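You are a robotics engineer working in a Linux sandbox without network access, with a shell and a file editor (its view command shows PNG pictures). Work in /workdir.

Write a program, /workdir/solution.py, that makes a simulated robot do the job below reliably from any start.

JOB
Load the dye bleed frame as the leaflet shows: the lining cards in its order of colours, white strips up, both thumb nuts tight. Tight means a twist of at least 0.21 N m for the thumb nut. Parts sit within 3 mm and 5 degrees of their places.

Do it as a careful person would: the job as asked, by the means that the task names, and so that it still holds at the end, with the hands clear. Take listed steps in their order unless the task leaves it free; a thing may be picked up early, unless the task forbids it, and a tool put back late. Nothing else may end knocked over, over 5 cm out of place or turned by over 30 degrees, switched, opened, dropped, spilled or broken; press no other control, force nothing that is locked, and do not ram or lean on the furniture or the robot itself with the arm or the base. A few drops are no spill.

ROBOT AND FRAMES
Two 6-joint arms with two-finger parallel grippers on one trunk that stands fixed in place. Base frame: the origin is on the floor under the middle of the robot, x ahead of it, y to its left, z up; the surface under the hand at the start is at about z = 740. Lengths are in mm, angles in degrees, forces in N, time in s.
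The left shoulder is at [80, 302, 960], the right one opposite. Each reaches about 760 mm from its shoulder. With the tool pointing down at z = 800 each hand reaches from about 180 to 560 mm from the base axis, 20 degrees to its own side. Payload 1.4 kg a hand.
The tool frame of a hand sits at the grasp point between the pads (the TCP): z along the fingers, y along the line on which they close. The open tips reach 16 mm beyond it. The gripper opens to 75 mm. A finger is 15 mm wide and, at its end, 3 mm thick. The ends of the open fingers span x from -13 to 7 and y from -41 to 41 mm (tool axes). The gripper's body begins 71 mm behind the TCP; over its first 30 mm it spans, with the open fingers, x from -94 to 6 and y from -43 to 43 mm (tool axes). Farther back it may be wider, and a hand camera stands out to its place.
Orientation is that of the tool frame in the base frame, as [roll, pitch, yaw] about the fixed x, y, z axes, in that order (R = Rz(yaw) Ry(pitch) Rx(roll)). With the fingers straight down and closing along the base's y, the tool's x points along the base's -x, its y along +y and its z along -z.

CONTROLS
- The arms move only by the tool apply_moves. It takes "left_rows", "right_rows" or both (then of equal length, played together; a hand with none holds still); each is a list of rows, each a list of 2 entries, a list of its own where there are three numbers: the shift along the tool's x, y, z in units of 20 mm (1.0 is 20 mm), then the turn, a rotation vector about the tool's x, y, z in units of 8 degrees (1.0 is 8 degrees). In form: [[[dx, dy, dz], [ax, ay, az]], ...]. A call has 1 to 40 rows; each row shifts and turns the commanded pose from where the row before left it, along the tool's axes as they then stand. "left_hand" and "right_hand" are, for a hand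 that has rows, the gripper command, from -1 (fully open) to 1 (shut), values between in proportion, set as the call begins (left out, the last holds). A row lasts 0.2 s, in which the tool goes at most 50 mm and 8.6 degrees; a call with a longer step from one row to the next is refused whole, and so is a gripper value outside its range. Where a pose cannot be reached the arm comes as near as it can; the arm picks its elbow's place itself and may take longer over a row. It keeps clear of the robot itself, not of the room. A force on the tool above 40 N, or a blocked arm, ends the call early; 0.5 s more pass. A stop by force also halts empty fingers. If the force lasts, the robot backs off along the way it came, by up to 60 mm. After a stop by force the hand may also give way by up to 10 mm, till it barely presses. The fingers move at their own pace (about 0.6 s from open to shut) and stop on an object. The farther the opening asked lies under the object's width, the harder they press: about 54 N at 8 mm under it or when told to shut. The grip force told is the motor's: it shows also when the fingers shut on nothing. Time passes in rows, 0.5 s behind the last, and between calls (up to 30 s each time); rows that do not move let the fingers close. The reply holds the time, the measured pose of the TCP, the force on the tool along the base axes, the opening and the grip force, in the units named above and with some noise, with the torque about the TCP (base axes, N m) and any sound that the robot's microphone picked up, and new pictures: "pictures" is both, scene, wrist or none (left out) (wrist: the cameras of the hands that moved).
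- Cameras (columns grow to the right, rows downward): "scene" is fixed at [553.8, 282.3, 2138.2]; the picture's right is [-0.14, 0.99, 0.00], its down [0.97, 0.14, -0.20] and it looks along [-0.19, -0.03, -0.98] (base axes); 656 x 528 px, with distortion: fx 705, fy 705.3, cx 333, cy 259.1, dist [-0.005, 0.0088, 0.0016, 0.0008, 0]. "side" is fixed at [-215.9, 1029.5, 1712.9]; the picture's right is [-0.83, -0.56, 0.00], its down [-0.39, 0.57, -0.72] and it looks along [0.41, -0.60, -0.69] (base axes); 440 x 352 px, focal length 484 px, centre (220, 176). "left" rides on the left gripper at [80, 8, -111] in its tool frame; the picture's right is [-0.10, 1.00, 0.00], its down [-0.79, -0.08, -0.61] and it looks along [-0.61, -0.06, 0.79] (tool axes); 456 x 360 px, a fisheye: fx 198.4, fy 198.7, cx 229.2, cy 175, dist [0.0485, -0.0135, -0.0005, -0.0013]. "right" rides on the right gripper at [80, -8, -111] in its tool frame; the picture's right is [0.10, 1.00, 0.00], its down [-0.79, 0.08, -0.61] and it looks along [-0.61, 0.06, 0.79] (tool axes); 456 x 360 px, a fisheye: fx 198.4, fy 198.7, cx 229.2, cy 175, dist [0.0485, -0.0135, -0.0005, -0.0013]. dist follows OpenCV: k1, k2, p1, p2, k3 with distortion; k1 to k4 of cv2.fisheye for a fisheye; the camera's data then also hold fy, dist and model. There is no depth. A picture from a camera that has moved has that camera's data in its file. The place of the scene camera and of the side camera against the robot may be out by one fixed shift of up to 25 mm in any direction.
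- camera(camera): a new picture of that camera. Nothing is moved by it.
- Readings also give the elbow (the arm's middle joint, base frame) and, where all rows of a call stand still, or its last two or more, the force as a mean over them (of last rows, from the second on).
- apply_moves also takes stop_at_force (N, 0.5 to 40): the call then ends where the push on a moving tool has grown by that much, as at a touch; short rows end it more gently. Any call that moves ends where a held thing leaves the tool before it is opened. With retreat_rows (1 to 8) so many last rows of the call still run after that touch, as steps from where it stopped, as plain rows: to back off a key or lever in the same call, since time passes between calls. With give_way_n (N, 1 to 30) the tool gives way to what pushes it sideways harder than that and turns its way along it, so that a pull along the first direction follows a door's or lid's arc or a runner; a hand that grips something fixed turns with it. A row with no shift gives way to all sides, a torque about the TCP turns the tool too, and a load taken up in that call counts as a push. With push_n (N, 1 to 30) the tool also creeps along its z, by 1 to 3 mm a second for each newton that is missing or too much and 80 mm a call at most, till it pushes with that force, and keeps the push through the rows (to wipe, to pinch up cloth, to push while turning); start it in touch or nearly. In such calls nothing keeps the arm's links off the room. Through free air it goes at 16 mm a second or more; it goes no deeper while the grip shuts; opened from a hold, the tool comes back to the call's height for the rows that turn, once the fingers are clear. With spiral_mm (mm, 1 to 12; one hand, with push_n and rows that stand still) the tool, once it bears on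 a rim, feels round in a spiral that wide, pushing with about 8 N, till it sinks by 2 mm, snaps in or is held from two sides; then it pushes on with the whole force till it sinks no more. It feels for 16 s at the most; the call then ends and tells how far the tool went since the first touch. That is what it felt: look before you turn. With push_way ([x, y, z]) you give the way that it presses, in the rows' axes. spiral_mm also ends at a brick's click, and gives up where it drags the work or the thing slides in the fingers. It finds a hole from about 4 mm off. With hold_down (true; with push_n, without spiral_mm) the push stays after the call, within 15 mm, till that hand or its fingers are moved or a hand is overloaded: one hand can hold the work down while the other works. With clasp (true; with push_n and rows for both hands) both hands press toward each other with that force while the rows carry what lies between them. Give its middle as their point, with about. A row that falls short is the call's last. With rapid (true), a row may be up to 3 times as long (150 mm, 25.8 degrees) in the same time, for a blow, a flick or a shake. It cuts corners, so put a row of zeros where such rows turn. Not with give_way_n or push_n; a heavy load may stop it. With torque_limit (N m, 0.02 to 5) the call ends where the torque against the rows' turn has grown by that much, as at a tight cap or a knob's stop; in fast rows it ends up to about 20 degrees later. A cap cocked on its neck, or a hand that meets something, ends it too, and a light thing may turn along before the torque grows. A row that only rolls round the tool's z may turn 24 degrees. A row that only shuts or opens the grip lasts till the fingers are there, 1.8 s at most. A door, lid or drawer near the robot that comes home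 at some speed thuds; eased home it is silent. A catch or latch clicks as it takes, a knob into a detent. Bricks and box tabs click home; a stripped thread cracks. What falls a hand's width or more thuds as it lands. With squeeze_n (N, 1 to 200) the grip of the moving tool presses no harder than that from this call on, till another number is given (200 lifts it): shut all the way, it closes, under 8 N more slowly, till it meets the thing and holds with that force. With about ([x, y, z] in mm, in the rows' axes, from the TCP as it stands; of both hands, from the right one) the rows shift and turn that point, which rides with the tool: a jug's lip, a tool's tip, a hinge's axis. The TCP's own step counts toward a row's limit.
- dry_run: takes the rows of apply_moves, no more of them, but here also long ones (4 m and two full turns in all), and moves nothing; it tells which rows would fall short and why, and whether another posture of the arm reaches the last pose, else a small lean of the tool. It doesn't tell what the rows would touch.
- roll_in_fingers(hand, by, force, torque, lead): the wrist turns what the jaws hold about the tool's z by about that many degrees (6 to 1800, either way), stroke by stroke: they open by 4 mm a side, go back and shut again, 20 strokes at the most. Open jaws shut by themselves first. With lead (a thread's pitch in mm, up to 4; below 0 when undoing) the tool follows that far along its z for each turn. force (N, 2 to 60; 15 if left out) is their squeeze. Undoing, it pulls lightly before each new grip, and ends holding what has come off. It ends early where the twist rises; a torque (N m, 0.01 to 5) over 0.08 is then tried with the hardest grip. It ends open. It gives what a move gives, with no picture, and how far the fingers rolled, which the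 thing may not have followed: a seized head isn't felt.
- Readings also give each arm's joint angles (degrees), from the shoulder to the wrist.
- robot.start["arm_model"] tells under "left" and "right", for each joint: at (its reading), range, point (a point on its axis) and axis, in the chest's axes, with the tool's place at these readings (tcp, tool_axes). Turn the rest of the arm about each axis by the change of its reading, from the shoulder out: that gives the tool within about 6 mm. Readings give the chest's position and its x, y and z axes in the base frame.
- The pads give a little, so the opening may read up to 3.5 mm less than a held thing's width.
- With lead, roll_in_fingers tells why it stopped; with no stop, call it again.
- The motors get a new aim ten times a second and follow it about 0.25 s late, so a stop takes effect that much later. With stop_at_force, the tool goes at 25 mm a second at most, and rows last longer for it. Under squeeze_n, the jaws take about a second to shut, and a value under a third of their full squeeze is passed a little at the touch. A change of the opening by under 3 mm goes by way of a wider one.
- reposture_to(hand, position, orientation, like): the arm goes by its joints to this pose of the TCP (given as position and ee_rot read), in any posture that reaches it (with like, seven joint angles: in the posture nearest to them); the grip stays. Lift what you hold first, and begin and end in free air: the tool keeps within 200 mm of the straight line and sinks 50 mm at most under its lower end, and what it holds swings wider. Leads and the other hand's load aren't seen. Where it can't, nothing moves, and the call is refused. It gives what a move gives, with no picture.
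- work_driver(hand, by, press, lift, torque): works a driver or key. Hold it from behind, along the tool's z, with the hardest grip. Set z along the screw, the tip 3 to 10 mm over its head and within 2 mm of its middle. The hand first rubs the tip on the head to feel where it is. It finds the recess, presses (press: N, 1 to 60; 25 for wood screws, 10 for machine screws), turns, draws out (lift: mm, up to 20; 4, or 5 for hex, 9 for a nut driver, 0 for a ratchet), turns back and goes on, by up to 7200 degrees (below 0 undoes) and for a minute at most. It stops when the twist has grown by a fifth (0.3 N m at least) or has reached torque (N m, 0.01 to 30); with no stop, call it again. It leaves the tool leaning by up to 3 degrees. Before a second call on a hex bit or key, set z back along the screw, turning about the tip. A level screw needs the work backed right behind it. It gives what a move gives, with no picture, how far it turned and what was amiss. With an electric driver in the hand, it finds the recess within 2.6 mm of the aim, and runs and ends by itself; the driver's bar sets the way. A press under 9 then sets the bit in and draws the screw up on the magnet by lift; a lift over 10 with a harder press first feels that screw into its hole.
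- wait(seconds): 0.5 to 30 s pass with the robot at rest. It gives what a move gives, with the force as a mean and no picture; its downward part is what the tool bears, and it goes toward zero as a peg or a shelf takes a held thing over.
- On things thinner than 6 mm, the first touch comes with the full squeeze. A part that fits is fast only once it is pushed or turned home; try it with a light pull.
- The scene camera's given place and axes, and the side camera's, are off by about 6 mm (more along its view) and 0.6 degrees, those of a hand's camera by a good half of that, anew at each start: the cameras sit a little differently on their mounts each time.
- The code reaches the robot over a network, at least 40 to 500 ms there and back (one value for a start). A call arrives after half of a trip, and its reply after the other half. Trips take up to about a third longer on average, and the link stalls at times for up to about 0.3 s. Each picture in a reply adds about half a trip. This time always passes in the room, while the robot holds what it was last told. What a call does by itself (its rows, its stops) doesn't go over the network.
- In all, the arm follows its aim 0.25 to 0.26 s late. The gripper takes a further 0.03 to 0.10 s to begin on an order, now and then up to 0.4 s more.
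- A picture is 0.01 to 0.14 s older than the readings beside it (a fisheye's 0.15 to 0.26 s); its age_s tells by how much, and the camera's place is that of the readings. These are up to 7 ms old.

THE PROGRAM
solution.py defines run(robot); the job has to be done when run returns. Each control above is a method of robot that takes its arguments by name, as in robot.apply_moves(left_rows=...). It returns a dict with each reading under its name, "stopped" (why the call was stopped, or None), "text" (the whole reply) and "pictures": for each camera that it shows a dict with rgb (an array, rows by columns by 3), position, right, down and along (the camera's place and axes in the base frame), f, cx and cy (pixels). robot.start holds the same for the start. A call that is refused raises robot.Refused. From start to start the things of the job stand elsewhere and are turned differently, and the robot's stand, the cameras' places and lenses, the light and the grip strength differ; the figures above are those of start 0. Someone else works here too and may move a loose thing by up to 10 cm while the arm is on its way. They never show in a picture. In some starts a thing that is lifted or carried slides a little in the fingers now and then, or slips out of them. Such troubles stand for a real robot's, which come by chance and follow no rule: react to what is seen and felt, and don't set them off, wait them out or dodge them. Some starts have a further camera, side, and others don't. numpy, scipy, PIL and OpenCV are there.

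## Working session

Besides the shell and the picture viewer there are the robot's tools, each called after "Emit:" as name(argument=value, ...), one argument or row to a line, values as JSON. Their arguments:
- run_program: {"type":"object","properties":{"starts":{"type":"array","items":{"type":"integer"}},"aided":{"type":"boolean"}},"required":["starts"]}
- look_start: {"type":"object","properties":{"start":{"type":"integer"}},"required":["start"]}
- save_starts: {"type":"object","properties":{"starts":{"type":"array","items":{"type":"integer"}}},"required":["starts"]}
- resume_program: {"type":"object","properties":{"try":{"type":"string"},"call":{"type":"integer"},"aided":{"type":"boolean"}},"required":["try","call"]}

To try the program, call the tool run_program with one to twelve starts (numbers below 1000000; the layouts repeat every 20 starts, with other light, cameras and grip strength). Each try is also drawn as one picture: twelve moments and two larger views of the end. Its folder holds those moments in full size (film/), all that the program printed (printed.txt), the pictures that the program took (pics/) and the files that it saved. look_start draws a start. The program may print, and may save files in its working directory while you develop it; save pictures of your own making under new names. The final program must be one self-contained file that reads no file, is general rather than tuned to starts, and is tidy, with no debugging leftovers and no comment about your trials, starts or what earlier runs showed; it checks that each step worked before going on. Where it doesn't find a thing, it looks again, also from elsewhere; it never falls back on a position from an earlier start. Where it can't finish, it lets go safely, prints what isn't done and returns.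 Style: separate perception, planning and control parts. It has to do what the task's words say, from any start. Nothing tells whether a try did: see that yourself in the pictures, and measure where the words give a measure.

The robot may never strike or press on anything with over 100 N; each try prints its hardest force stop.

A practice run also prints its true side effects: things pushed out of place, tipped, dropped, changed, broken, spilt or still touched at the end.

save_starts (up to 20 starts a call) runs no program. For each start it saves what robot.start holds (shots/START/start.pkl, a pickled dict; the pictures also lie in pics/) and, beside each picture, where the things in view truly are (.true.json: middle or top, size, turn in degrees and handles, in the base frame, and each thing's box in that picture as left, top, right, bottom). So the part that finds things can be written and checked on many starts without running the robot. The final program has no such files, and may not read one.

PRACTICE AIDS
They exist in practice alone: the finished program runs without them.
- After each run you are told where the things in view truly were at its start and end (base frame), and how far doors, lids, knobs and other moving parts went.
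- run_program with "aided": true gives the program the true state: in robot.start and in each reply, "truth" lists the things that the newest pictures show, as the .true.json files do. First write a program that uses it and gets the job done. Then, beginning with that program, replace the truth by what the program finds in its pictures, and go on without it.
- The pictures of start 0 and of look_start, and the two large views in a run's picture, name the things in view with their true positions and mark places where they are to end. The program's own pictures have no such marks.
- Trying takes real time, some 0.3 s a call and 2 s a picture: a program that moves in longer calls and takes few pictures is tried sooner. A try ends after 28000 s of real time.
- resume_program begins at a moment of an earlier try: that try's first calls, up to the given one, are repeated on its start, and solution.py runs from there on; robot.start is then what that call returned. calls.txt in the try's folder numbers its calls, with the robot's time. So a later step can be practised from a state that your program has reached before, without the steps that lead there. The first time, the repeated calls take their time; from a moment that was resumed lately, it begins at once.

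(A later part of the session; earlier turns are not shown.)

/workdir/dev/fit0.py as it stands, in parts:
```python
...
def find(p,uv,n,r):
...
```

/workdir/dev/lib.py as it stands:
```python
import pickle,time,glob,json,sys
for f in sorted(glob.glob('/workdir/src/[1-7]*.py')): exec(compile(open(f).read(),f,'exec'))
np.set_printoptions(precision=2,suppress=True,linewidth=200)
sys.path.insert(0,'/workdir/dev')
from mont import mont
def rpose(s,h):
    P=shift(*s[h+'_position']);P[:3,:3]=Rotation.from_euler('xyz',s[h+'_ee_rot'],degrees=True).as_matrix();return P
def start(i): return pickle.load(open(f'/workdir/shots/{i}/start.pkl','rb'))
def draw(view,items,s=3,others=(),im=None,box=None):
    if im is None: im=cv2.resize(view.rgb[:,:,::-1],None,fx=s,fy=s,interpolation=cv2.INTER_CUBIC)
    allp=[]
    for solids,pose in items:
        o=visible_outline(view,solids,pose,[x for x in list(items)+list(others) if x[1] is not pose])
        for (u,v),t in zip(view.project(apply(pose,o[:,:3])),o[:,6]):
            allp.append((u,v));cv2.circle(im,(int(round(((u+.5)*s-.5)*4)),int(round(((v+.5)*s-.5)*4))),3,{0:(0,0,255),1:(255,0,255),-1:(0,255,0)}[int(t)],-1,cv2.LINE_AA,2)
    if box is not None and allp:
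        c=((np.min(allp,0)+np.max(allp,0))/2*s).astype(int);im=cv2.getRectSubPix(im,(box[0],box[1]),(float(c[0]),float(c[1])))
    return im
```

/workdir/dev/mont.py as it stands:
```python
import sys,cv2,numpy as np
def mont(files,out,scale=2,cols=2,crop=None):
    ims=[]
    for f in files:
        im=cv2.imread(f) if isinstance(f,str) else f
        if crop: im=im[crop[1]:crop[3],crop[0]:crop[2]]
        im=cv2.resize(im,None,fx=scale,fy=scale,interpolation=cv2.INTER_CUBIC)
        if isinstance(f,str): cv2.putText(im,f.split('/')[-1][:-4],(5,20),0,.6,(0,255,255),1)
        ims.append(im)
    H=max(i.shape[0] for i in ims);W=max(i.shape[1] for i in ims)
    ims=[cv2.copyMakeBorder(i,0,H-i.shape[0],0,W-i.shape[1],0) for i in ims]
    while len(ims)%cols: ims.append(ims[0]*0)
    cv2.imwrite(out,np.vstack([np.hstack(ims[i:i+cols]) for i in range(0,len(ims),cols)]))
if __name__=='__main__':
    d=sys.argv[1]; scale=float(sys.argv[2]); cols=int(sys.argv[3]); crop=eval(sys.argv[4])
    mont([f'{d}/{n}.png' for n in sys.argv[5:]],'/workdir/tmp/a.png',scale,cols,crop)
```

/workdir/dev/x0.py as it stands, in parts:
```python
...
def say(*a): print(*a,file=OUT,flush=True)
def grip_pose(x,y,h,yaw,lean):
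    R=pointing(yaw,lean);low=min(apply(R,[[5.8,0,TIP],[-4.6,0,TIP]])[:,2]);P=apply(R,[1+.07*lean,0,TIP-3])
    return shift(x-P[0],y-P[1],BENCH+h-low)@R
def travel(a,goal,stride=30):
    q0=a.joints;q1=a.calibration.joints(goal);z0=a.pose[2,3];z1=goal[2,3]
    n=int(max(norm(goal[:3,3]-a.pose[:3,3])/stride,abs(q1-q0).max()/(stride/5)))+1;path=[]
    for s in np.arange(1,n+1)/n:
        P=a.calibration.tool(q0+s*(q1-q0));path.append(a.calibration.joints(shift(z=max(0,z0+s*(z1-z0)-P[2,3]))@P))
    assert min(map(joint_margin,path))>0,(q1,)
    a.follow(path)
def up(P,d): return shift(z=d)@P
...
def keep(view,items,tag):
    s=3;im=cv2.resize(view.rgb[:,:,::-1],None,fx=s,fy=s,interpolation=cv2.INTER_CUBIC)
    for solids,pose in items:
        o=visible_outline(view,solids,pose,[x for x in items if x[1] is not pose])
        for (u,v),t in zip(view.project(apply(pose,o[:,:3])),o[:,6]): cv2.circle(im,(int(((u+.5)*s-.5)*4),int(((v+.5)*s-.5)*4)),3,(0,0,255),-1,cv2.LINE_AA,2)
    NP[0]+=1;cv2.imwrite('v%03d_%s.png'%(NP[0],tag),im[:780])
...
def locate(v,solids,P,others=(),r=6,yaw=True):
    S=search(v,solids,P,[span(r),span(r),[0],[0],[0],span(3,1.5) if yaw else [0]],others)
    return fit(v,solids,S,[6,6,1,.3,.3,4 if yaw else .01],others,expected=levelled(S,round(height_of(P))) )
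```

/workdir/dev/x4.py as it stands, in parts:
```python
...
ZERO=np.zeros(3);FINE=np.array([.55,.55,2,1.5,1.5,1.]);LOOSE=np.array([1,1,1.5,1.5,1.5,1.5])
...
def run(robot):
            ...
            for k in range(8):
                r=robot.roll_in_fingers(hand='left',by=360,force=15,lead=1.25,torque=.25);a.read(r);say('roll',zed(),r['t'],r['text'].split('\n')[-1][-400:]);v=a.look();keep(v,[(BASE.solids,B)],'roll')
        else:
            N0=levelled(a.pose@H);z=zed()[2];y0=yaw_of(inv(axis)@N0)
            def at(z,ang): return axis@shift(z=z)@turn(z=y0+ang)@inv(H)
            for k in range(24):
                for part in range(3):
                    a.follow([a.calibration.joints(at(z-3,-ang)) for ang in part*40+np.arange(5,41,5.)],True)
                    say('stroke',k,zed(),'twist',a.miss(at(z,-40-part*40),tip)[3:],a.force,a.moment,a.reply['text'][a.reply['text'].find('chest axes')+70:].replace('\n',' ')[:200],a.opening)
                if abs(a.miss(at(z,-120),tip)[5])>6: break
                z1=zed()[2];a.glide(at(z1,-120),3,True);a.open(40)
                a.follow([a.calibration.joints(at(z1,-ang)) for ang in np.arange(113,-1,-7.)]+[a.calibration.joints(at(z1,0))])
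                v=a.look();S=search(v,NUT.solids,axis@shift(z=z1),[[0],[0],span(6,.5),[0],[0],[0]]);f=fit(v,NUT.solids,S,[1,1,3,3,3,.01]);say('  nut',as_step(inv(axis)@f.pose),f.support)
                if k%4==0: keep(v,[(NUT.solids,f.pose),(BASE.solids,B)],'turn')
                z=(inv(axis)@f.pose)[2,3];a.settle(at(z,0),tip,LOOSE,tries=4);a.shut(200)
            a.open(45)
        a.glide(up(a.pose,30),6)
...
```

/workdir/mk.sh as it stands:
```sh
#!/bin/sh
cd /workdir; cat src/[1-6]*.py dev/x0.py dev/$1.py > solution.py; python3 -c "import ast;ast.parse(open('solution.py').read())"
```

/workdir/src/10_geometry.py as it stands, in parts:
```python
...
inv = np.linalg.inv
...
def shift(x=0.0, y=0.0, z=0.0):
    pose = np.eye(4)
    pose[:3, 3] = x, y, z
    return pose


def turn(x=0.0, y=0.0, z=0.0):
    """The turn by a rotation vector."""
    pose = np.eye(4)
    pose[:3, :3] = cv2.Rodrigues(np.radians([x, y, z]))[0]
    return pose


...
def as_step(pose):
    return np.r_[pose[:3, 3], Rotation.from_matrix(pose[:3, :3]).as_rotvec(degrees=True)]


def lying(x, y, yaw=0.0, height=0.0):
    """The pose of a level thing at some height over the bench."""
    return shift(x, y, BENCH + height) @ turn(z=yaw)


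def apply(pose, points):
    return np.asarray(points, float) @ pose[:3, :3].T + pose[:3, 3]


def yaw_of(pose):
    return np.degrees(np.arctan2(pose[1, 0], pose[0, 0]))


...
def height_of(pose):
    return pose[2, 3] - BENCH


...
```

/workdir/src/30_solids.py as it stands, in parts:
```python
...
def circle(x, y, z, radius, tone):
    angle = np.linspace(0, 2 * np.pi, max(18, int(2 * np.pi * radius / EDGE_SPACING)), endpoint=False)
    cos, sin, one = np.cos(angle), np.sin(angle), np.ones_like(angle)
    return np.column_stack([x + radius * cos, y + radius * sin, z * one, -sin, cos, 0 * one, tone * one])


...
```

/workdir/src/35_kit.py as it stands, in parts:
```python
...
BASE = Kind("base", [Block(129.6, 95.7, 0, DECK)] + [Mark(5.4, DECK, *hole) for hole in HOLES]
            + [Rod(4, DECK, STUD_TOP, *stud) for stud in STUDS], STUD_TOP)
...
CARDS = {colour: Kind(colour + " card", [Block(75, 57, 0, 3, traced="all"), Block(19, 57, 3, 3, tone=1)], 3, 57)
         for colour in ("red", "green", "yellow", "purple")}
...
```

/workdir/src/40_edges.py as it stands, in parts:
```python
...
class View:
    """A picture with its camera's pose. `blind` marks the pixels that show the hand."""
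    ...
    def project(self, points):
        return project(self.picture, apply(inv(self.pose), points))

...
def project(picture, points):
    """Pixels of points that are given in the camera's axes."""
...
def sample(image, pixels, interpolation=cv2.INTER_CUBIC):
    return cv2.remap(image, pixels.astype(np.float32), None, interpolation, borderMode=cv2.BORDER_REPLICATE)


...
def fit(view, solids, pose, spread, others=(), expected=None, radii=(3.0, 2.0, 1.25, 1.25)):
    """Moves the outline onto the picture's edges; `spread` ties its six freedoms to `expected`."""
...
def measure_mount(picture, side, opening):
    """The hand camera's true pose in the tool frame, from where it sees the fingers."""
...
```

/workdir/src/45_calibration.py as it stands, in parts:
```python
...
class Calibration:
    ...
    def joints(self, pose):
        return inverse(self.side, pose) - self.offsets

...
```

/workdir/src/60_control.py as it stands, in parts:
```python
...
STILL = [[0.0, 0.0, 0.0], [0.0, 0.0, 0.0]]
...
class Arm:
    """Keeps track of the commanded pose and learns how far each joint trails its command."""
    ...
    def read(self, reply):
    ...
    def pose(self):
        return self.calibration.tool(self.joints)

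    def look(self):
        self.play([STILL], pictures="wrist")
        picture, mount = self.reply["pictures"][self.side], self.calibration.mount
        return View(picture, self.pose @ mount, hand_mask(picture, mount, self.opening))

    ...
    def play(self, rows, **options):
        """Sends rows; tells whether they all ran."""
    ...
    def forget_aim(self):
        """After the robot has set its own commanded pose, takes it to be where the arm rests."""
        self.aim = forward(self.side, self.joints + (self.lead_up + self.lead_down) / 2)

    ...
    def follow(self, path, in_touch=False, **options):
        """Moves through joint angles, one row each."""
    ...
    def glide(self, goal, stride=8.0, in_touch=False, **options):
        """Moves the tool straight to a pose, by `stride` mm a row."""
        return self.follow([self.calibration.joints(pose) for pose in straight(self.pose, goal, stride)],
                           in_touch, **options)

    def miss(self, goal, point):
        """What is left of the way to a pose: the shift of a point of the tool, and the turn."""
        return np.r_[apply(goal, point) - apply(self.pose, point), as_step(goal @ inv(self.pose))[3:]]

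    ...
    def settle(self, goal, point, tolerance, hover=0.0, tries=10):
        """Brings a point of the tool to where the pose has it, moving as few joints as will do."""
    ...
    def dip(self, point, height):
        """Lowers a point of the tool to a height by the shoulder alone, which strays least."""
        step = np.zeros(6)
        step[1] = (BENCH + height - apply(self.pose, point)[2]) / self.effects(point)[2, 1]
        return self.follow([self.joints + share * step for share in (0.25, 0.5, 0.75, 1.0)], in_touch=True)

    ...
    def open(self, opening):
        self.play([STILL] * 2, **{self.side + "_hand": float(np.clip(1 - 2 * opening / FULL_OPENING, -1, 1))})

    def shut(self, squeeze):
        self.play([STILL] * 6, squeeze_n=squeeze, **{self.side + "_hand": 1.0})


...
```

View /workdir/tmp/a.png

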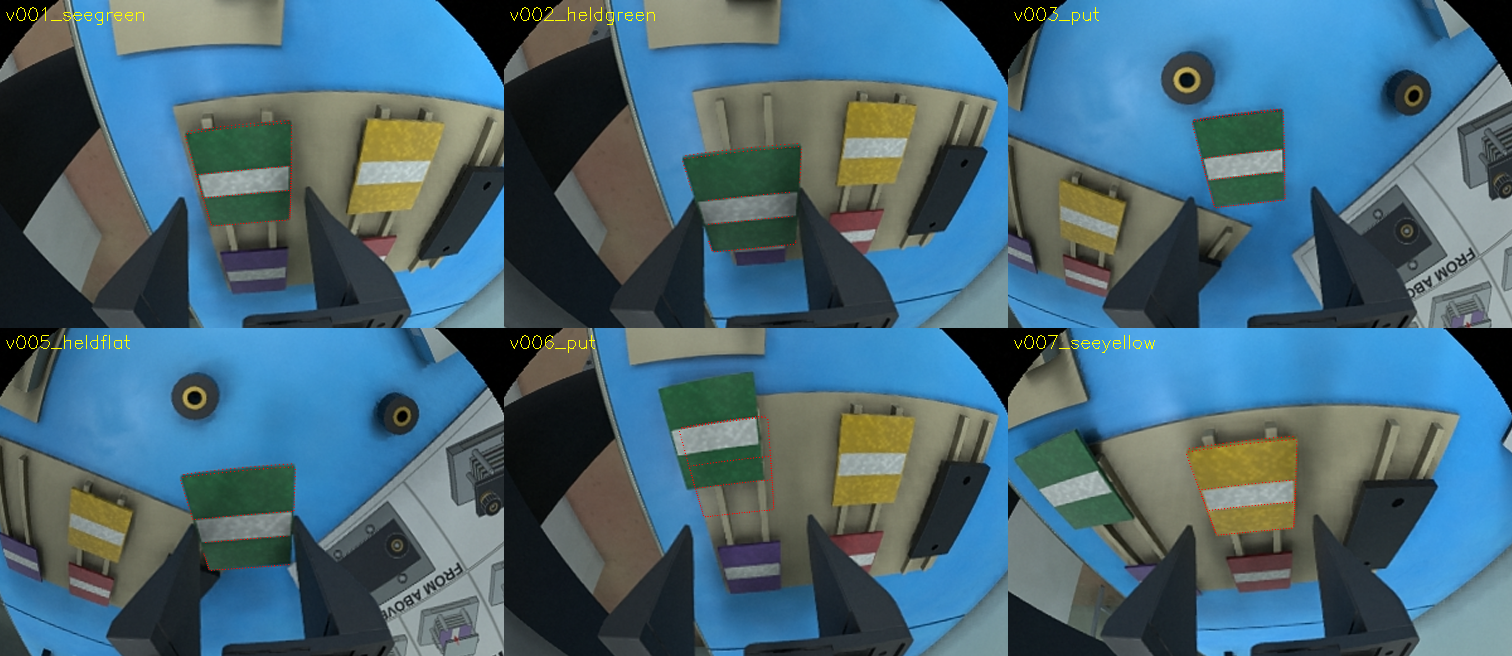

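```bash
cd /workdir && ls runs/013_start0/pics | grep png | tr '\n' ' '; echo; sed -n 55,70p runs/013_start0/calls.txt | tr '\n' ';'; echo; ls runs/013_start20/pics | grep png | tail -n 8 | tr '\n' ' '; sed -n 180,200p runs/013_start20/calls.txt | tr '\n' ';'
```

```text
000_left.png 000_right.png 000_scene.png 000_side.png 004_left.png 006_left.png 009_left.png 011_left.png 014_left.png 019_left.png 021_left.png 033_left.png 055_left.png 062_left.png 064_left.png 077_left.png 093_left.png 099_left.png 101_left.png 116_left.png 135_left.png 141_left.png 143_left.png 159_left.png 170_left.png 175_left.png 177_left.png 188_left.png 196_left.png 
55 78.5 s apply_moves;56 79.5 s apply_moves;57 80.5 s apply_moves;58 81.9 s apply_moves;59 84.5 s apply_moves;60 86.3 s apply_moves;61 87.7 s apply_moves;62 89.1 s apply_moves;63 89.9 s apply_moves;64 90.8 s apply_moves;65 93.2 s apply_moves;66 94.1 s apply_moves;67 96.9 s apply_moves;68 98.0 s apply_moves;69 99.0 s apply_moves;70 100.0 s apply_moves;
185_left.png 194_left.png 203_left.png 213_left.png 224_left.png 232_left.png 241_left.png 252_left.png 180 325.6 s apply_moves;181 327.8 s apply_moves;182 330.0 s apply_moves;183 332.2 s apply_moves;184 333.0 s apply_moves;185 334.2 s apply_moves;186 338.4 s apply_moves;187 339.2 s apply_moves;188 341.3 s apply_moves;189 343.5 s apply_moves;190 345.8 s apply_moves;191 348.0 s apply_moves;192 349.0 s apply_moves;193 350.2 s apply_moves;194 354.4 s apply_moves;195 355.2 s apply_moves;196 357.3 s apply_moves;197 359.5 s apply_moves;198 361.7 s apply_moves;199 363.9 s apply_moves;200 365.1 s apply_moves;
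```

```bash
cd /workdir && cat runs/013_start0/pics/093_left.json | cut -c1-500; echo; awk '{d=$2-p;p=$2; if (d<0.87) printf "%s ", $1}' runs/013_start0/calls.txt; echo; awk '{d=$2-p;p=$2; if (d<0.87) printf "%s ", $1}' runs/013_start20/calls.txt; echo; sed -n 72,84p runs/013_start0/calls.txt | tr '\n' ';'
```

```text
{"position": [313.4, 79.6, 912.0], "right": [0.9996, -0.0295, -0.0063], "down": [-0.015, -0.6672, 0.7448], "along": [-0.0261, -0.7444, -0.6673], "f": 198.4, "cx": 229.2, "cy": 175.0, "fy": 198.7, "dist": [0.0485, -0.0135, -0.0005, -0.0013], "model": "fisheye", "age_s": 0.212}

3 7 9 11 17 27 45 48 50 52 53 63 76 81 83 84 95 112 115 117 119 142 147 149 158 166 
3 5 7 9 11 15 17 18 26 31 34 37 41 44 52 55 60 63 71 74 80 83 90 93 98 106 109 115 118 124 127 132 135 140 143 152 157 160 165 168 174 177 184 187 195 203 213 221 
72 102.0 s apply_moves;73 103.4 s apply_moves;74 104.8 s apply_moves;75 106.6 s apply_moves;76 107.4 s apply_moves;77 108.5 s apply_moves;78 109.5 s apply_moves;79 110.9 s apply_moves;80 112.3 s apply_moves;81 113.1 s apply_moves;82 114.7 s apply_moves;83 115.5 s apply_moves;84 116.3 s apply_moves;
```

```bash
cd /workdir && sed -e '/^def run(robot)/,$d' dev/x4.py > dev/x5.py && cat >> dev/x5.py <<'EOF'
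def heard(a):
    t=a.reply['text'];return t[t.find('chest axes')+60:].replace('\n',' ')[:250]
def run(robot):
    N=int(os.getcwd().split('start')[-1])//20;a=Arm(robot,'left');a.forget_aim()
    if N==0:
        keep(a.look(),[],'a');a.dip(ZERO,height_of(a.pose)-5);keep(a.look(),[],'b');a.open(69);say(a.opening,a.reply['t'],heard(a));keep(a.look(),[],'c');say(a.opening)
        for k in range(3): a.glide(up(a.pose,13),8);keep(a.look(),[],'d');say(a.opening,heard(a))
    else:
        cal,B,H,_,a.lead_up,a.lead_down=pickle.load(open('/workdir/runs/013_start20/state.pkl','rb'));a.calibration.__dict__.update(cal)
        axis=B@shift(-43,0,0);tip=H[:3,3];z=apply(inv(axis)@a.pose,tip)[2];y0=yaw_of(inv(axis)@a.pose@H);say(z,y0,a.opening,list(a.reply.keys()))
        def at(z,ang): return axis@shift(z=z)@turn(z=y0+ang)@inv(H)
        done=False
        for k in range(4):
            a.shut(200)
            for ang in np.arange(6,121,6.):
                a.follow([a.calibration.joints(at(z-1,-ang+d)) for d in(3,0)],True)
                say(k,ang,'%.2f'%a.miss(at(z,-ang),tip)[5],a.moment[2],a.opening,apply(inv(axis)@a.pose,tip),heard(a))
                if a.moment[2]>.75: done=True;break
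            a.open(40);v=a.look();f=locate(v,BASE.solids,B);say('base',as_step(inv(B)@f.pose),heard(a))
            if done:break
            a.follow([a.calibration.joints(at(z,-ang)) for ang in np.arange(113,-1,-7.)]+[a.calibration.joints(at(z,0))]);a.settle(at(z,0),tip,LOOSE,tries=4)
        a.glide(up(a.pose,40),8)
    print('\n'*1500)
EOF
./mk.sh x5
```

```text
(no output)
```

Emit:
resume_program(
  try="013_start0",
  call=72,
  aided=true,
)

```text
start 0: the program ran to its end; ended at 113 s after 11 calls; force stops 0; side effects: none; picture: runs/014_start0/film.png
truly, at the start (base frame, mm): frame base middle [488.0, 318.0, 783.0], turned -13.0 degrees; red lining card middle [415.0, -114.0, 753.0], turned -87.0 degrees; acrylic plate middle [337.0, 470.0, 755.0], turned -69.0 degrees; green lining card middle [309.0, -9.0, 753.0], turned -87.0 degrees; acrylic plate middle [298.0, 573.0, 755.0], turned -69.0 degrees; yellow lining card middle [409.0, -4.0, 753.0], turned -87.0 degrees; acrylic plate middle [431.0, 506.0, 755.0], turned -69.0 degrees; acrylic plate middle [524.0, 541.0, 755.0], turned -69.0 degrees; purple lining card middle [315.0, -119.0, 753.0], turned -87.0 degrees; guide pin middle [322.0, 250.0, 774.0], turned -94.0 degrees; guide pin middle [320.0, 206.0, 774.0], turned -94.0 degrees; guide pin middle [317.0, 162.0, 774.0], turned -94.0 degrees; acrylic plate middle [392.0, 609.0, 755.0], turned -69.0 degrees; guide pin middle [314.0, 118.0, 774.0], turned -94.0 degrees; brass washer middle [273.0, 217.0, 753.0], turned -94.0 degrees; brass washer middle [270.0, 157.0, 753.0], turned -94.0 degrees
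truly, at the end (base frame, mm): frame base middle [488.0, 318.0, 783.0], turned -13.0 degrees; red lining card middle [415.0, -114.0, 753.0], turned -87.0 degrees; acrylic plate middle [337.0, 470.0, 755.0], turned -69.0 degrees; green lining card middle [286.0, 19.0, 753.0], turned -86.0 degrees; acrylic plate middle [298.0, 573.0, 755.0], turned -69.0 degrees; yellow lining card middle [409.0, -4.0, 753.0], turned -87.0 degrees; acrylic plate middle [431.0, 506.0, 755.0], turned -69.0 degrees; acrylic plate middle [524.0, 541.0, 755.0], turned -69.0 degrees; purple lining card middle [315.0, -119.0, 753.0], turned -87.0 degrees; guide pin middle [322.0, 250.0, 774.0], turned -94.0 degrees; guide pin middle [320.0, 206.0, 774.0], turned -94.0 degrees; guide pin middle [317.0, 162.0, 774.0], turned -94.0 degrees; acrylic plate middle [392.0, 609.0, 755.0], turned -69.0 degrees; guide pin middle [314.0, 118.0, 774.0], turned -94.0 degrees; brass washer middle [273.0, 217.0, 753.0], turned -94.0 degrees; brass washer middle [270.0, 157.0, 753.0], turned -94.0 degrees
```

Emit:
resume_program(
  try="013_start20",
  call=187,
  aided=true,
)

```text
start 20: the program ran to its end; ended at 380 s after 34 calls; force stops 0; side effects: none; picture: runs/015_start20/film.png
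truly, at the start (base frame, mm): frame base middle [488.0, 318.0, 783.0], turned -13.0 degrees; red lining card middle [415.0, -114.0, 753.0], turned -87.0 degrees; acrylic plate middle [337.0, 470.0, 755.0], turned -69.0 degrees; green lining card middle [309.0, -9.0, 753.0], turned -87.0 degrees; acrylic plate middle [298.0, 573.0, 755.0], turned -69.0 degrees; yellow lining card middle [409.0, -4.0, 753.0], turned -87.0 degrees; acrylic plate middle [431.0, 506.0, 755.0], turned -69.0 degrees; acrylic plate middle [524.0, 541.0, 755.0], turned -69.0 degrees; purple lining card middle [315.0, -119.0, 753.0], turned -87.0 degrees; guide pin middle [322.0, 250.0, 774.0], turned -94.0 degrees; guide pin middle [320.0, 206.0, 774.0], turned -94.0 degrees; guide pin middle [317.0, 162.0, 774.0], turned -94.0 degrees; acrylic plate middle [392.0, 609.0, 755.0], turned -69.0 degrees; guide pin middle [314.0, 118.0, 774.0], turned -94.0 degrees; brass washer middle [273.0, 217.0, 753.0], turned -94.0 degrees; brass washer middle [270.0, 157.0, 753.0], turned -94.0 degrees
truly, at the end (base frame, mm): frame base middle [487.0, 319.0, 783.0], turned -14.0 degrees; red lining card middle [415.0, -114.0, 753.0], turned -87.0 degrees; acrylic plate middle [337.0, 470.0, 755.0], turned -69.0 degrees; green lining card middle [309.0, -9.0, 753.0], turned -87.0 degrees; acrylic plate middle [298.0, 573.0, 755.0], turned -69.0 degrees; yellow lining card middle [409.0, -4.0, 753.0], turned -87.0 degrees; acrylic plate middle [431.0, 506.0, 755.0], turned -69.0 degrees; acrylic plate middle [524.0, 541.0, 755.0], turned -69.0 degrees; purple lining card middle [315.0, -119.0, 753.0], turned -87.0 degrees; guide pin middle [322.0, 250.0, 774.0], turned -94.0 degrees; guide pin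 middle [320.0, 206.0, 774.0], turned -94.0 degrees; guide pin middle [317.0, 162.0, 774.0], turned -94.0 degrees; acrylic plate middle [392.0, 609.0, 755.0], turned -69.0 degrees; guide pin middle [314.0, 118.0, 774.0], turned -94.0 degrees; brass washer middle [273.0, 217.0, 753.0], turned -94.0 degrees; brass washer middle [270.0, 157.0, 753.0], turned -94.0 degrees
```

```bash
cd /workdir && cat runs/014_start0/out.txt | cut -c1-200; cut -c1-330 runs/015_start20/out.txt | sed 's/0\], \[0.*1.0\]\]//' ; python3 dev/mont.py runs/014_start0 0.42 3 "(100,0,1300,780)" v001_a v002_b v003_c v004_d v005_d v006_d
```

```text
69.2 106.7 0]]
69.2
69.2 0]]
69.2 0]]
69.2 0]]
73.34697389011549 82.4342783020418 40.2 ['stopped', 'text', 't', 'left_position', 'left_ee_rot', 'left_contact_force', 'left_mean force', 'left_moment', 'left_grip_width', 'left_grip_force', 'left_joint angles', 'left_elbow', 'right_position', 'right_ee_rot', 'right_contact_force', 'right_mean force', 'right_moment', 'right_grip
0 6.0 -1.00 0.03 26.1 [ 0.47 -0.74 73.29] 0.0, 1.0]]
0 12.0 -1.19 0.07 26.1 [ 0.53 -0.84 73.13] 0.0, 1.0]]
0 18.0 -1.28 0.06 26.1 [ 0.41 -0.5  73.18] 0]]
0 24.0 -1.28 0.06 26.1 [-0.02  0.31 73.04] 0.0, 1.0]]
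0 30.0 -1.26 0.07 26.1 [ 0.53 -0.54 73.2 ] 0.0, 1.0]]
0 36.0 -0.97 0.03 26.1 [ 0.59 -0.68 72.97] 0]]
0 42.0 -1.34 0.03 26.1 [ 0.53 -0.42 73.22] 0]]
0 48.0 -1.22 0.05 26.1 [ 0.55 -0.73 73.18] 0.0, 1.0]]
0 54.0 -1.02 0.05 26.1 [ 0.33 -0.97 72.95] 0.0, 1.0]]
0 60.0 -1.52 0.04 26.1 [ 0.4  -1.05 73.02] 0]]
0 66.0 -1.01 0.06 26.1 [ 0.44 -1.17 72.89] 0]]
0 72.0 -1.40 0.05 26.1 [ 0.41 -1.1  72.85] 0]]
0 78.0 -1.38 0.02 26.1 [ 0.52 -1.22 72.71] 0]]
0 84.0 -1.16 0.05 26.1 [ 0.45 -1.28 72.77] 0]]
0 90.0 -1.11 0.09 26.1 [ 0.82 -0.57 73.16] 0.0, 1.0]]
0 96.0 -1.18 0.08 26.1 [ 0.9  -0.84 72.7 ] 0]]
0 102.0 -1.26 0.06 26.1 [ 0.86 -0.73 72.74] 0]]
0 108.0 -1.87 0.1 26.1 [ 0.69 -0.87 72.79] 0]]
0 114.0 -1.99 0.21 26.1 [ 0.09 -1.15 72.54] 0]]
0 120.0 -2.36 0.27 26.1 [ 0.26 -1.31 72.55] 0]]
base [ 0.09 -1.08  0.24  0.08 -0.11 -0.28] 0]]
1 6.0 -2.75 0.31 26.1 [ 0.02 -1.41 73.65] 0]]
1 12.0 -2.96 0.28 26.1 [ 0.04 -1.3  73.7 ] 0]]
1 18.0 -6.55 0.98 26.1 [ 0.19 -1.46 73.89] 0]]
base [ 0.06 -1.51  0.25  0.17 -0.07 -0.84] 0]]
```

View /workdir/tmp/a.png

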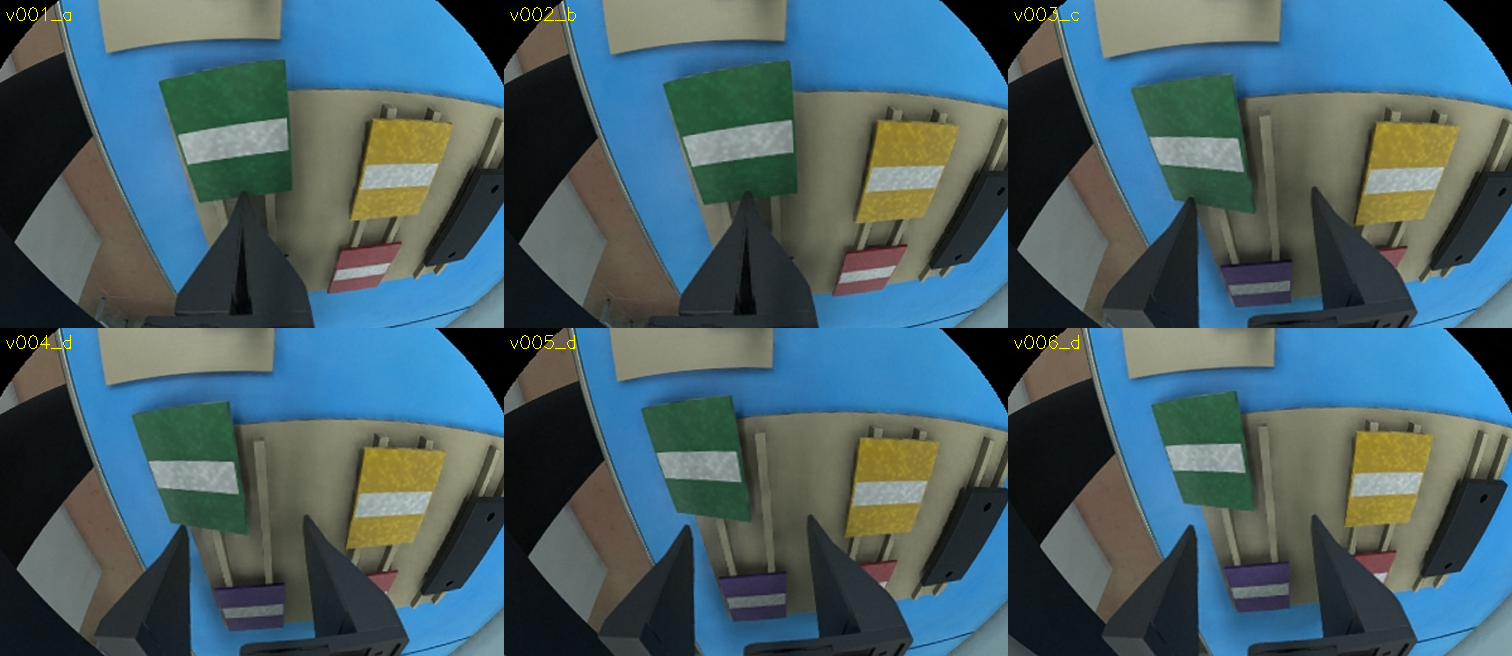

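```bash
cd /workdir && sed -e '/^def run(robot)/,$d' dev/x5.py > dev/x6.py && cat >> dev/x6.py <<'EOF'
def run(robot):
    a=Arm(robot,'left');a.forget_aim();c=a.calibration;K=CARDS['green']
    c.mount=measure_mount(pickle.load(open('/workdir/shots/0/start.pkl','rb'))['pictures']['left'],'left',75)[0]
    H=inv(grip_pose(0,0,0,0,10))@lying(0,0);P0=a.pose;H0=H
    def see(tag):
        nonlocal H
        v=a.look();f=fit(v,K.solids,a.pose@H,[2,2,2,3,5,3],radii=(6,5,4,3,2,1.25));H=inv(a.pose)@f.pose;say(tag,a.reply['t'],as_step(inv(H0)@H),'%.2f'%f.support,a.opening,a.reply['left_grip_force'],heard(a));return v
    see('0');keep(see('0'),[(K.solids,a.pose@H)],'a')
    for k in range(4): a.play([STILL]*25);see('still')
    for k in range(6):
        travel(a,shift(-60,-60*(k%3),20)@P0 if k%2==0 else P0);see('moved')
        if a.opening<50: break
    a.shut(200);keep(see('hard'),[],'b');a.play([STILL]*25);keep(see('hard'),[],'b')
    a.glide(up(P0,-40),6);a.open(70);a.glide(P0,10)
    print('\n'*1500)
EOF
./mk.sh x6
```

```text
(no output)
```

Emit:
resume_program(
  try="013_start0",
  call=63,
  aided=true,
)

```text
start 0: the program ran to its end; ended at 143 s after 23 calls; force stops 0; side effects: none; picture: runs/016_start0/film.png
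truly, at the start (base frame, mm): frame base middle [488.0, 318.0, 783.0], turned -13.0 degrees; red lining card middle [415.0, -114.0, 753.0], turned -87.0 degrees; acrylic plate middle [337.0, 470.0, 755.0], turned -69.0 degrees; green lining card middle [309.0, -9.0, 753.0], turned -87.0 degrees; acrylic plate middle [298.0, 573.0, 755.0], turned -69.0 degrees; yellow lining card middle [409.0, -4.0, 753.0], turned -87.0 degrees; acrylic plate middle [431.0, 506.0, 755.0], turned -69.0 degrees; acrylic plate middle [524.0, 541.0, 755.0], turned -69.0 degrees; purple lining card middle [315.0, -119.0, 753.0], turned -87.0 degrees; guide pin middle [322.0, 250.0, 774.0], turned -94.0 degrees; guide pin middle [320.0, 206.0, 774.0], turned -94.0 degrees; guide pin middle [317.0, 162.0, 774.0], turned -94.0 degrees; acrylic plate middle [392.0, 609.0, 755.0], turned -69.0 degrees; guide pin middle [314.0, 118.0, 774.0], turned -94.0 degrees; brass washer middle [273.0, 217.0, 753.0], turned -94.0 degrees; brass washer middle [270.0, 157.0, 753.0], turned -94.0 degrees
truly, at the end (base frame, mm): frame base middle [488.0, 318.0, 783.0], turned -13.0 degrees; red lining card middle [415.0, -114.0, 753.0], turned -87.0 degrees; acrylic plate middle [337.0, 470.0, 755.0], turned -69.0 degrees; green lining card middle [429.0, 40.0, 755.0], turned -57.0 degrees; acrylic plate middle [298.0, 573.0, 755.0], turned -69.0 degrees; yellow lining card middle [409.0, -4.0, 753.0], turned -87.0 degrees; acrylic plate middle [431.0, 506.0, 755.0], turned -69.0 degrees; acrylic plate middle [524.0, 541.0, 755.0], turned -69.0 degrees; purple lining card middle [315.0, -119.0, 753.0], turned -87.0 degrees; guide pin middle [322.0, 250.0, 774.0], turned -94.0 degrees; guide pin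 middle [320.0, 206.0, 774.0], turned -94.0 degrees; guide pin middle [317.0, 162.0, 774.0], turned -94.0 degrees; acrylic plate middle [392.0, 609.0, 755.0], turned -69.0 degrees; guide pin middle [314.0, 118.0, 774.0], turned -94.0 degrees; brass washer middle [273.0, 217.0, 753.0], turned -94.0 degrees; brass washer middle [270.0, 157.0, 753.0], turned -94.0 degrees
```

```bash
cd /workdir && cat runs/016_start0/out.txt | cut -c1-250; python3 - <<'EOF'
import sys;sys.path.insert(0,'dev')
from mont import mont
mont([f'shots/{i}/pics/000_scene.png' for i in (1,4,6,7,9,12,14,18,19)],'tmp/a.png',0.78,3)
EOF
```

```text
0 90.8 [ 0.75 -0.03  0.15  0.15 -0.33  0.  ] 0.79 56.7 4.5 0]]
0 91.6 [ 0.77 -0.03  0.12 -0.   -0.37 -0.  ] 0.81 56.7 4.7 0]]
still 98.2 [ 0.72 -0.04  0.17  0.02 -0.37 -0.01] 0.82 56.7 5.4 0]]
still 104.6 [ 0.71 -0.04  0.16  0.04 -0.34 -0.01] 0.82 56.7 5.4 0]]
still 111.1 [ 0.76 -0.04  0.09 -0.03 -0.38 -0.03] 0.81 56.7 4.9 0]]
still 117.6 [ 0.76 -0.04  0.1  -0.03 -0.34 -0.03] 0.80 56.7 4.8 0]]
moved 119.8 [ 0.85 -0.02 -0.05 -0.1  -0.43 -0.06] 0.78 56.7 4.9 0]]
moved 122.1 [ 0.75 -0.03  0.1  -0.   -0.35 -0.03] 0.81 56.7 5.2 0]]
moved 125.2 [ 2.37  1.52  0.38  1.22 -0.84 -2.83] 0.13 30.8 0.0 0]]
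hard 127.8 [ 2.64  2.04 -2.02 -4.8   1.51 -6.03] 0.14 0.0 42.0 0]]
hard 134.3 [  3.53   0.97  -3.42  -7.48   4.29 -10.08] 0.12 0.0 41.5 0]]
```

View /workdir/tmp/a.png

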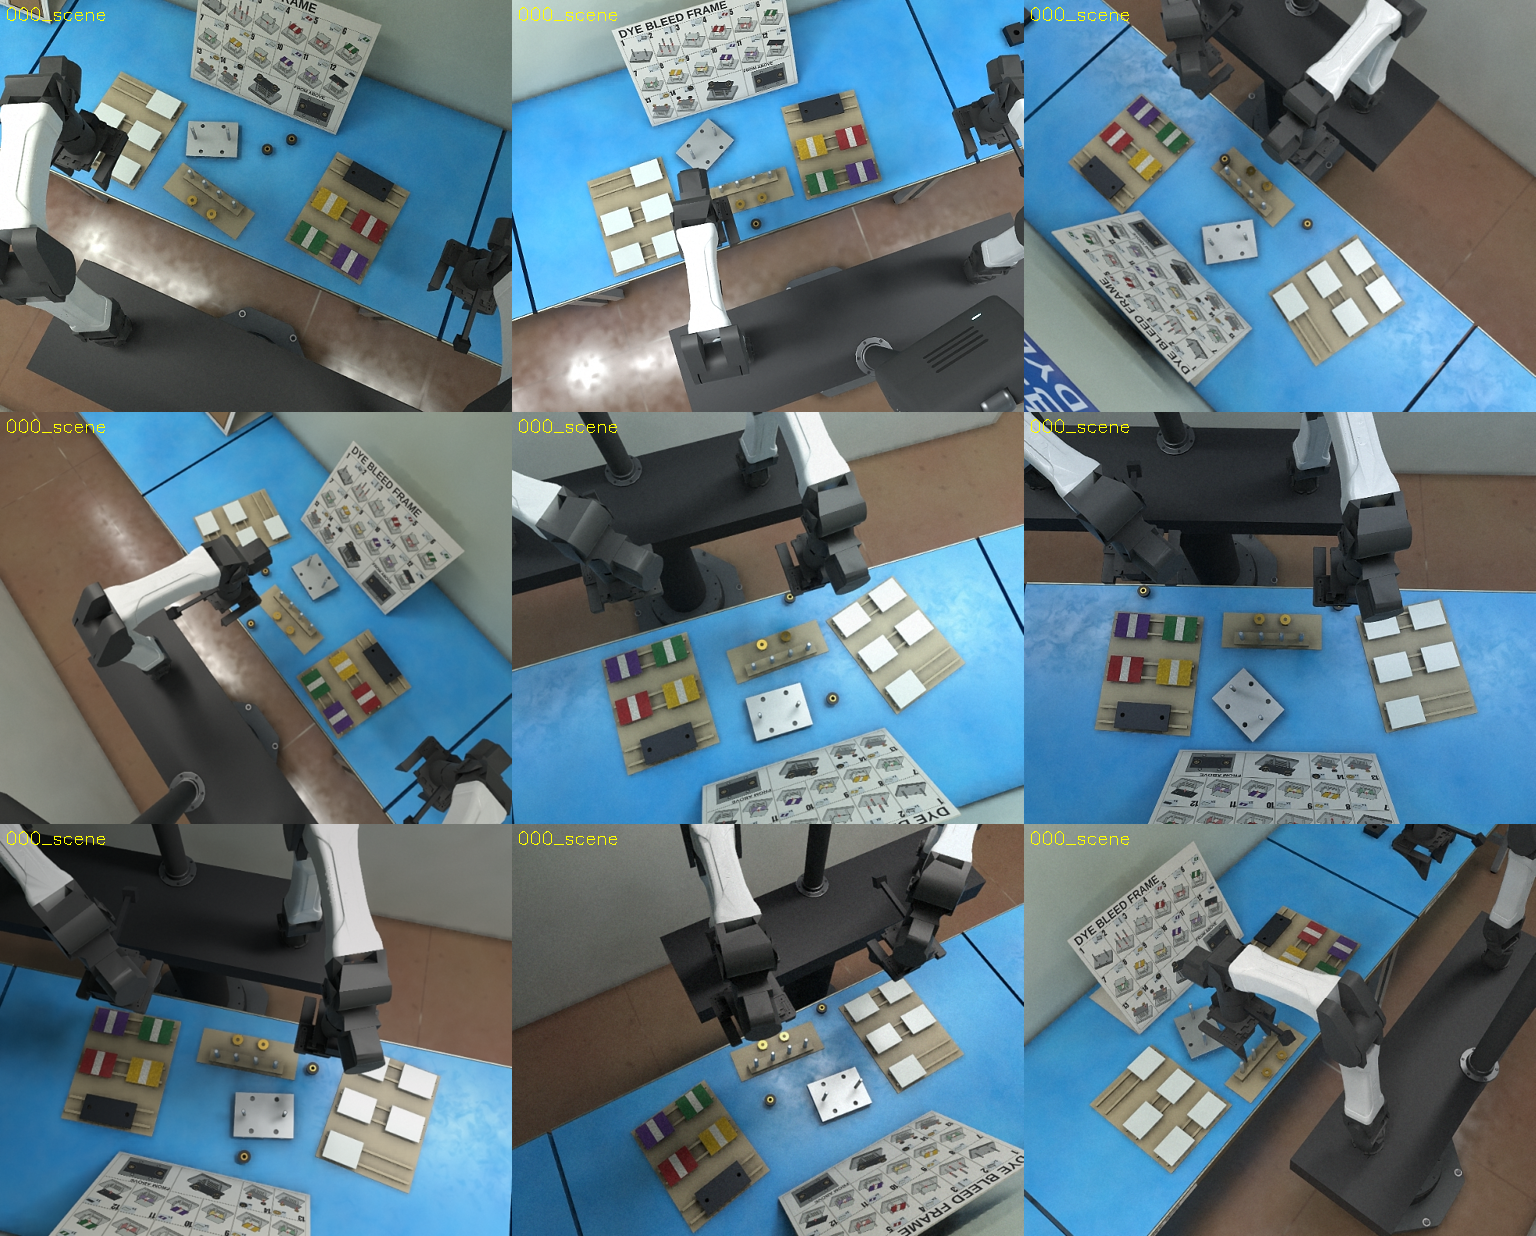

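```bash
cd /workdir && cat > dev/q2.py <<'EOF'
exec(open('/workdir/dev/lib.py').read())
def campose(p):
    P=np.eye(4);P[:3,:]=np.c_[p['right'],p['down'],p['along'],p['position']];return P
S={}
for i in range(40):
    s=start(i)
    for cam in ('scene','left','right'):
        p=s['pictures'][cam];im=cv2.GaussianBlur(p['rgb'].astype(np.float32),(0,0),.8)+4
        T=json.load(open(f'shots/{i}/pics/000_{cam}.true.json'))['things'];v=View(p,campose(p))
        blue=(im[...,2]>1.5*im[...,0])&(im[...,1]>1.2*im[...,0])&(im[...,2]>70)
        if blue.mean()<.03: continue
        ref=np.median(im[blue],0);S.setdefault(('ref',cam=='scene'),[]).append(ref)
        def add(n,px):
            px=np.array(px).reshape(-1,2);c=sample(im,px[None],cv2.INTER_LINEAR)[0]
            for x in c: S.setdefault((n,cam=='scene'),[]).append(np.r_[x,ref])
        ys,xs=np.nonzero(cv2.erode(blue.astype(np.uint8),np.ones((5,5))));k=np.random.randint(len(xs),size=20);add('bench',np.c_[xs[k],ys[k]])
        for t in T:
            b=t['box'];c=np.array([b[0]+b[2],b[1]+b[3]])/2
            if min(b[:2])<3 or b[2]>im.shape[1]-3 or b[3]>im.shape[0]-3: continue
            P=lying(*t['centre'][:2],t['yaw'],t['foot_top_z'][1]-740);d=c-v.project(P[:3,3]);pr=lambda pts:v.project(apply(P,pts))+d
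            n=t['name']
            if 'card' in n:
                add(n.split()[0],pr([[24,0,0],[-24,0,0]]));add('strip',pr([[0,0,0]]))
            elif 'plate' in n: add('plate',pr([[0,0,0]]));add('tan',pr([[0,50*(1),-14]]))
            elif 'washer' in n: add('brass',pr([[8,0,0],[-8,0,0]]))
            elif 'base' in n: add('base',pr([[0,22,-68],[0,-22,-68]]))
im=np.full((760,1560,3),255,np.uint8)
col=dict(bench=(255,150,0),red=(0,0,255),green=(0,160,0),yellow=(0,220,220),purple=(200,0,150),strip=(200,200,200),plate=(150,150,150),base=(60,60,60),tan=(80,130,170),brass=(0,120,255))
for (n,sc),L in S.items():
    L=np.array(L)
    if n=='ref': print(sc,np.percentile(L,[0,10,50,90,100],axis=0));continue
    u=np.log(L[:,0]/L[:,1]);w=np.log(L[:,2]/L[:,1]);l=np.log(L[:,:3].max(1)/L[:,5])
    print(n,sc,len(L),'u',np.percentile(u,[10,50,90]),'v',np.percentile(w,[10,50,90]),'l',np.percentile(l,[10,50,90]))
    for a,b in zip(u,w): cv2.circle(im,(int(390+780*(not sc)+a*250),int(280-b*280)),2,col[n],-1)
cv2.imwrite('tmp/a.png',im)
EOF
python3 dev/q2.py
```

```text
Traceback (most recent call last):
  File "/workdir/dev/q2.py", line 18, in <module>
    b=t['box'];c=np.array([b[0]+b[2],b[1]+b[3]])/2
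      ~^^^^^^^
KeyError: 'box'
```

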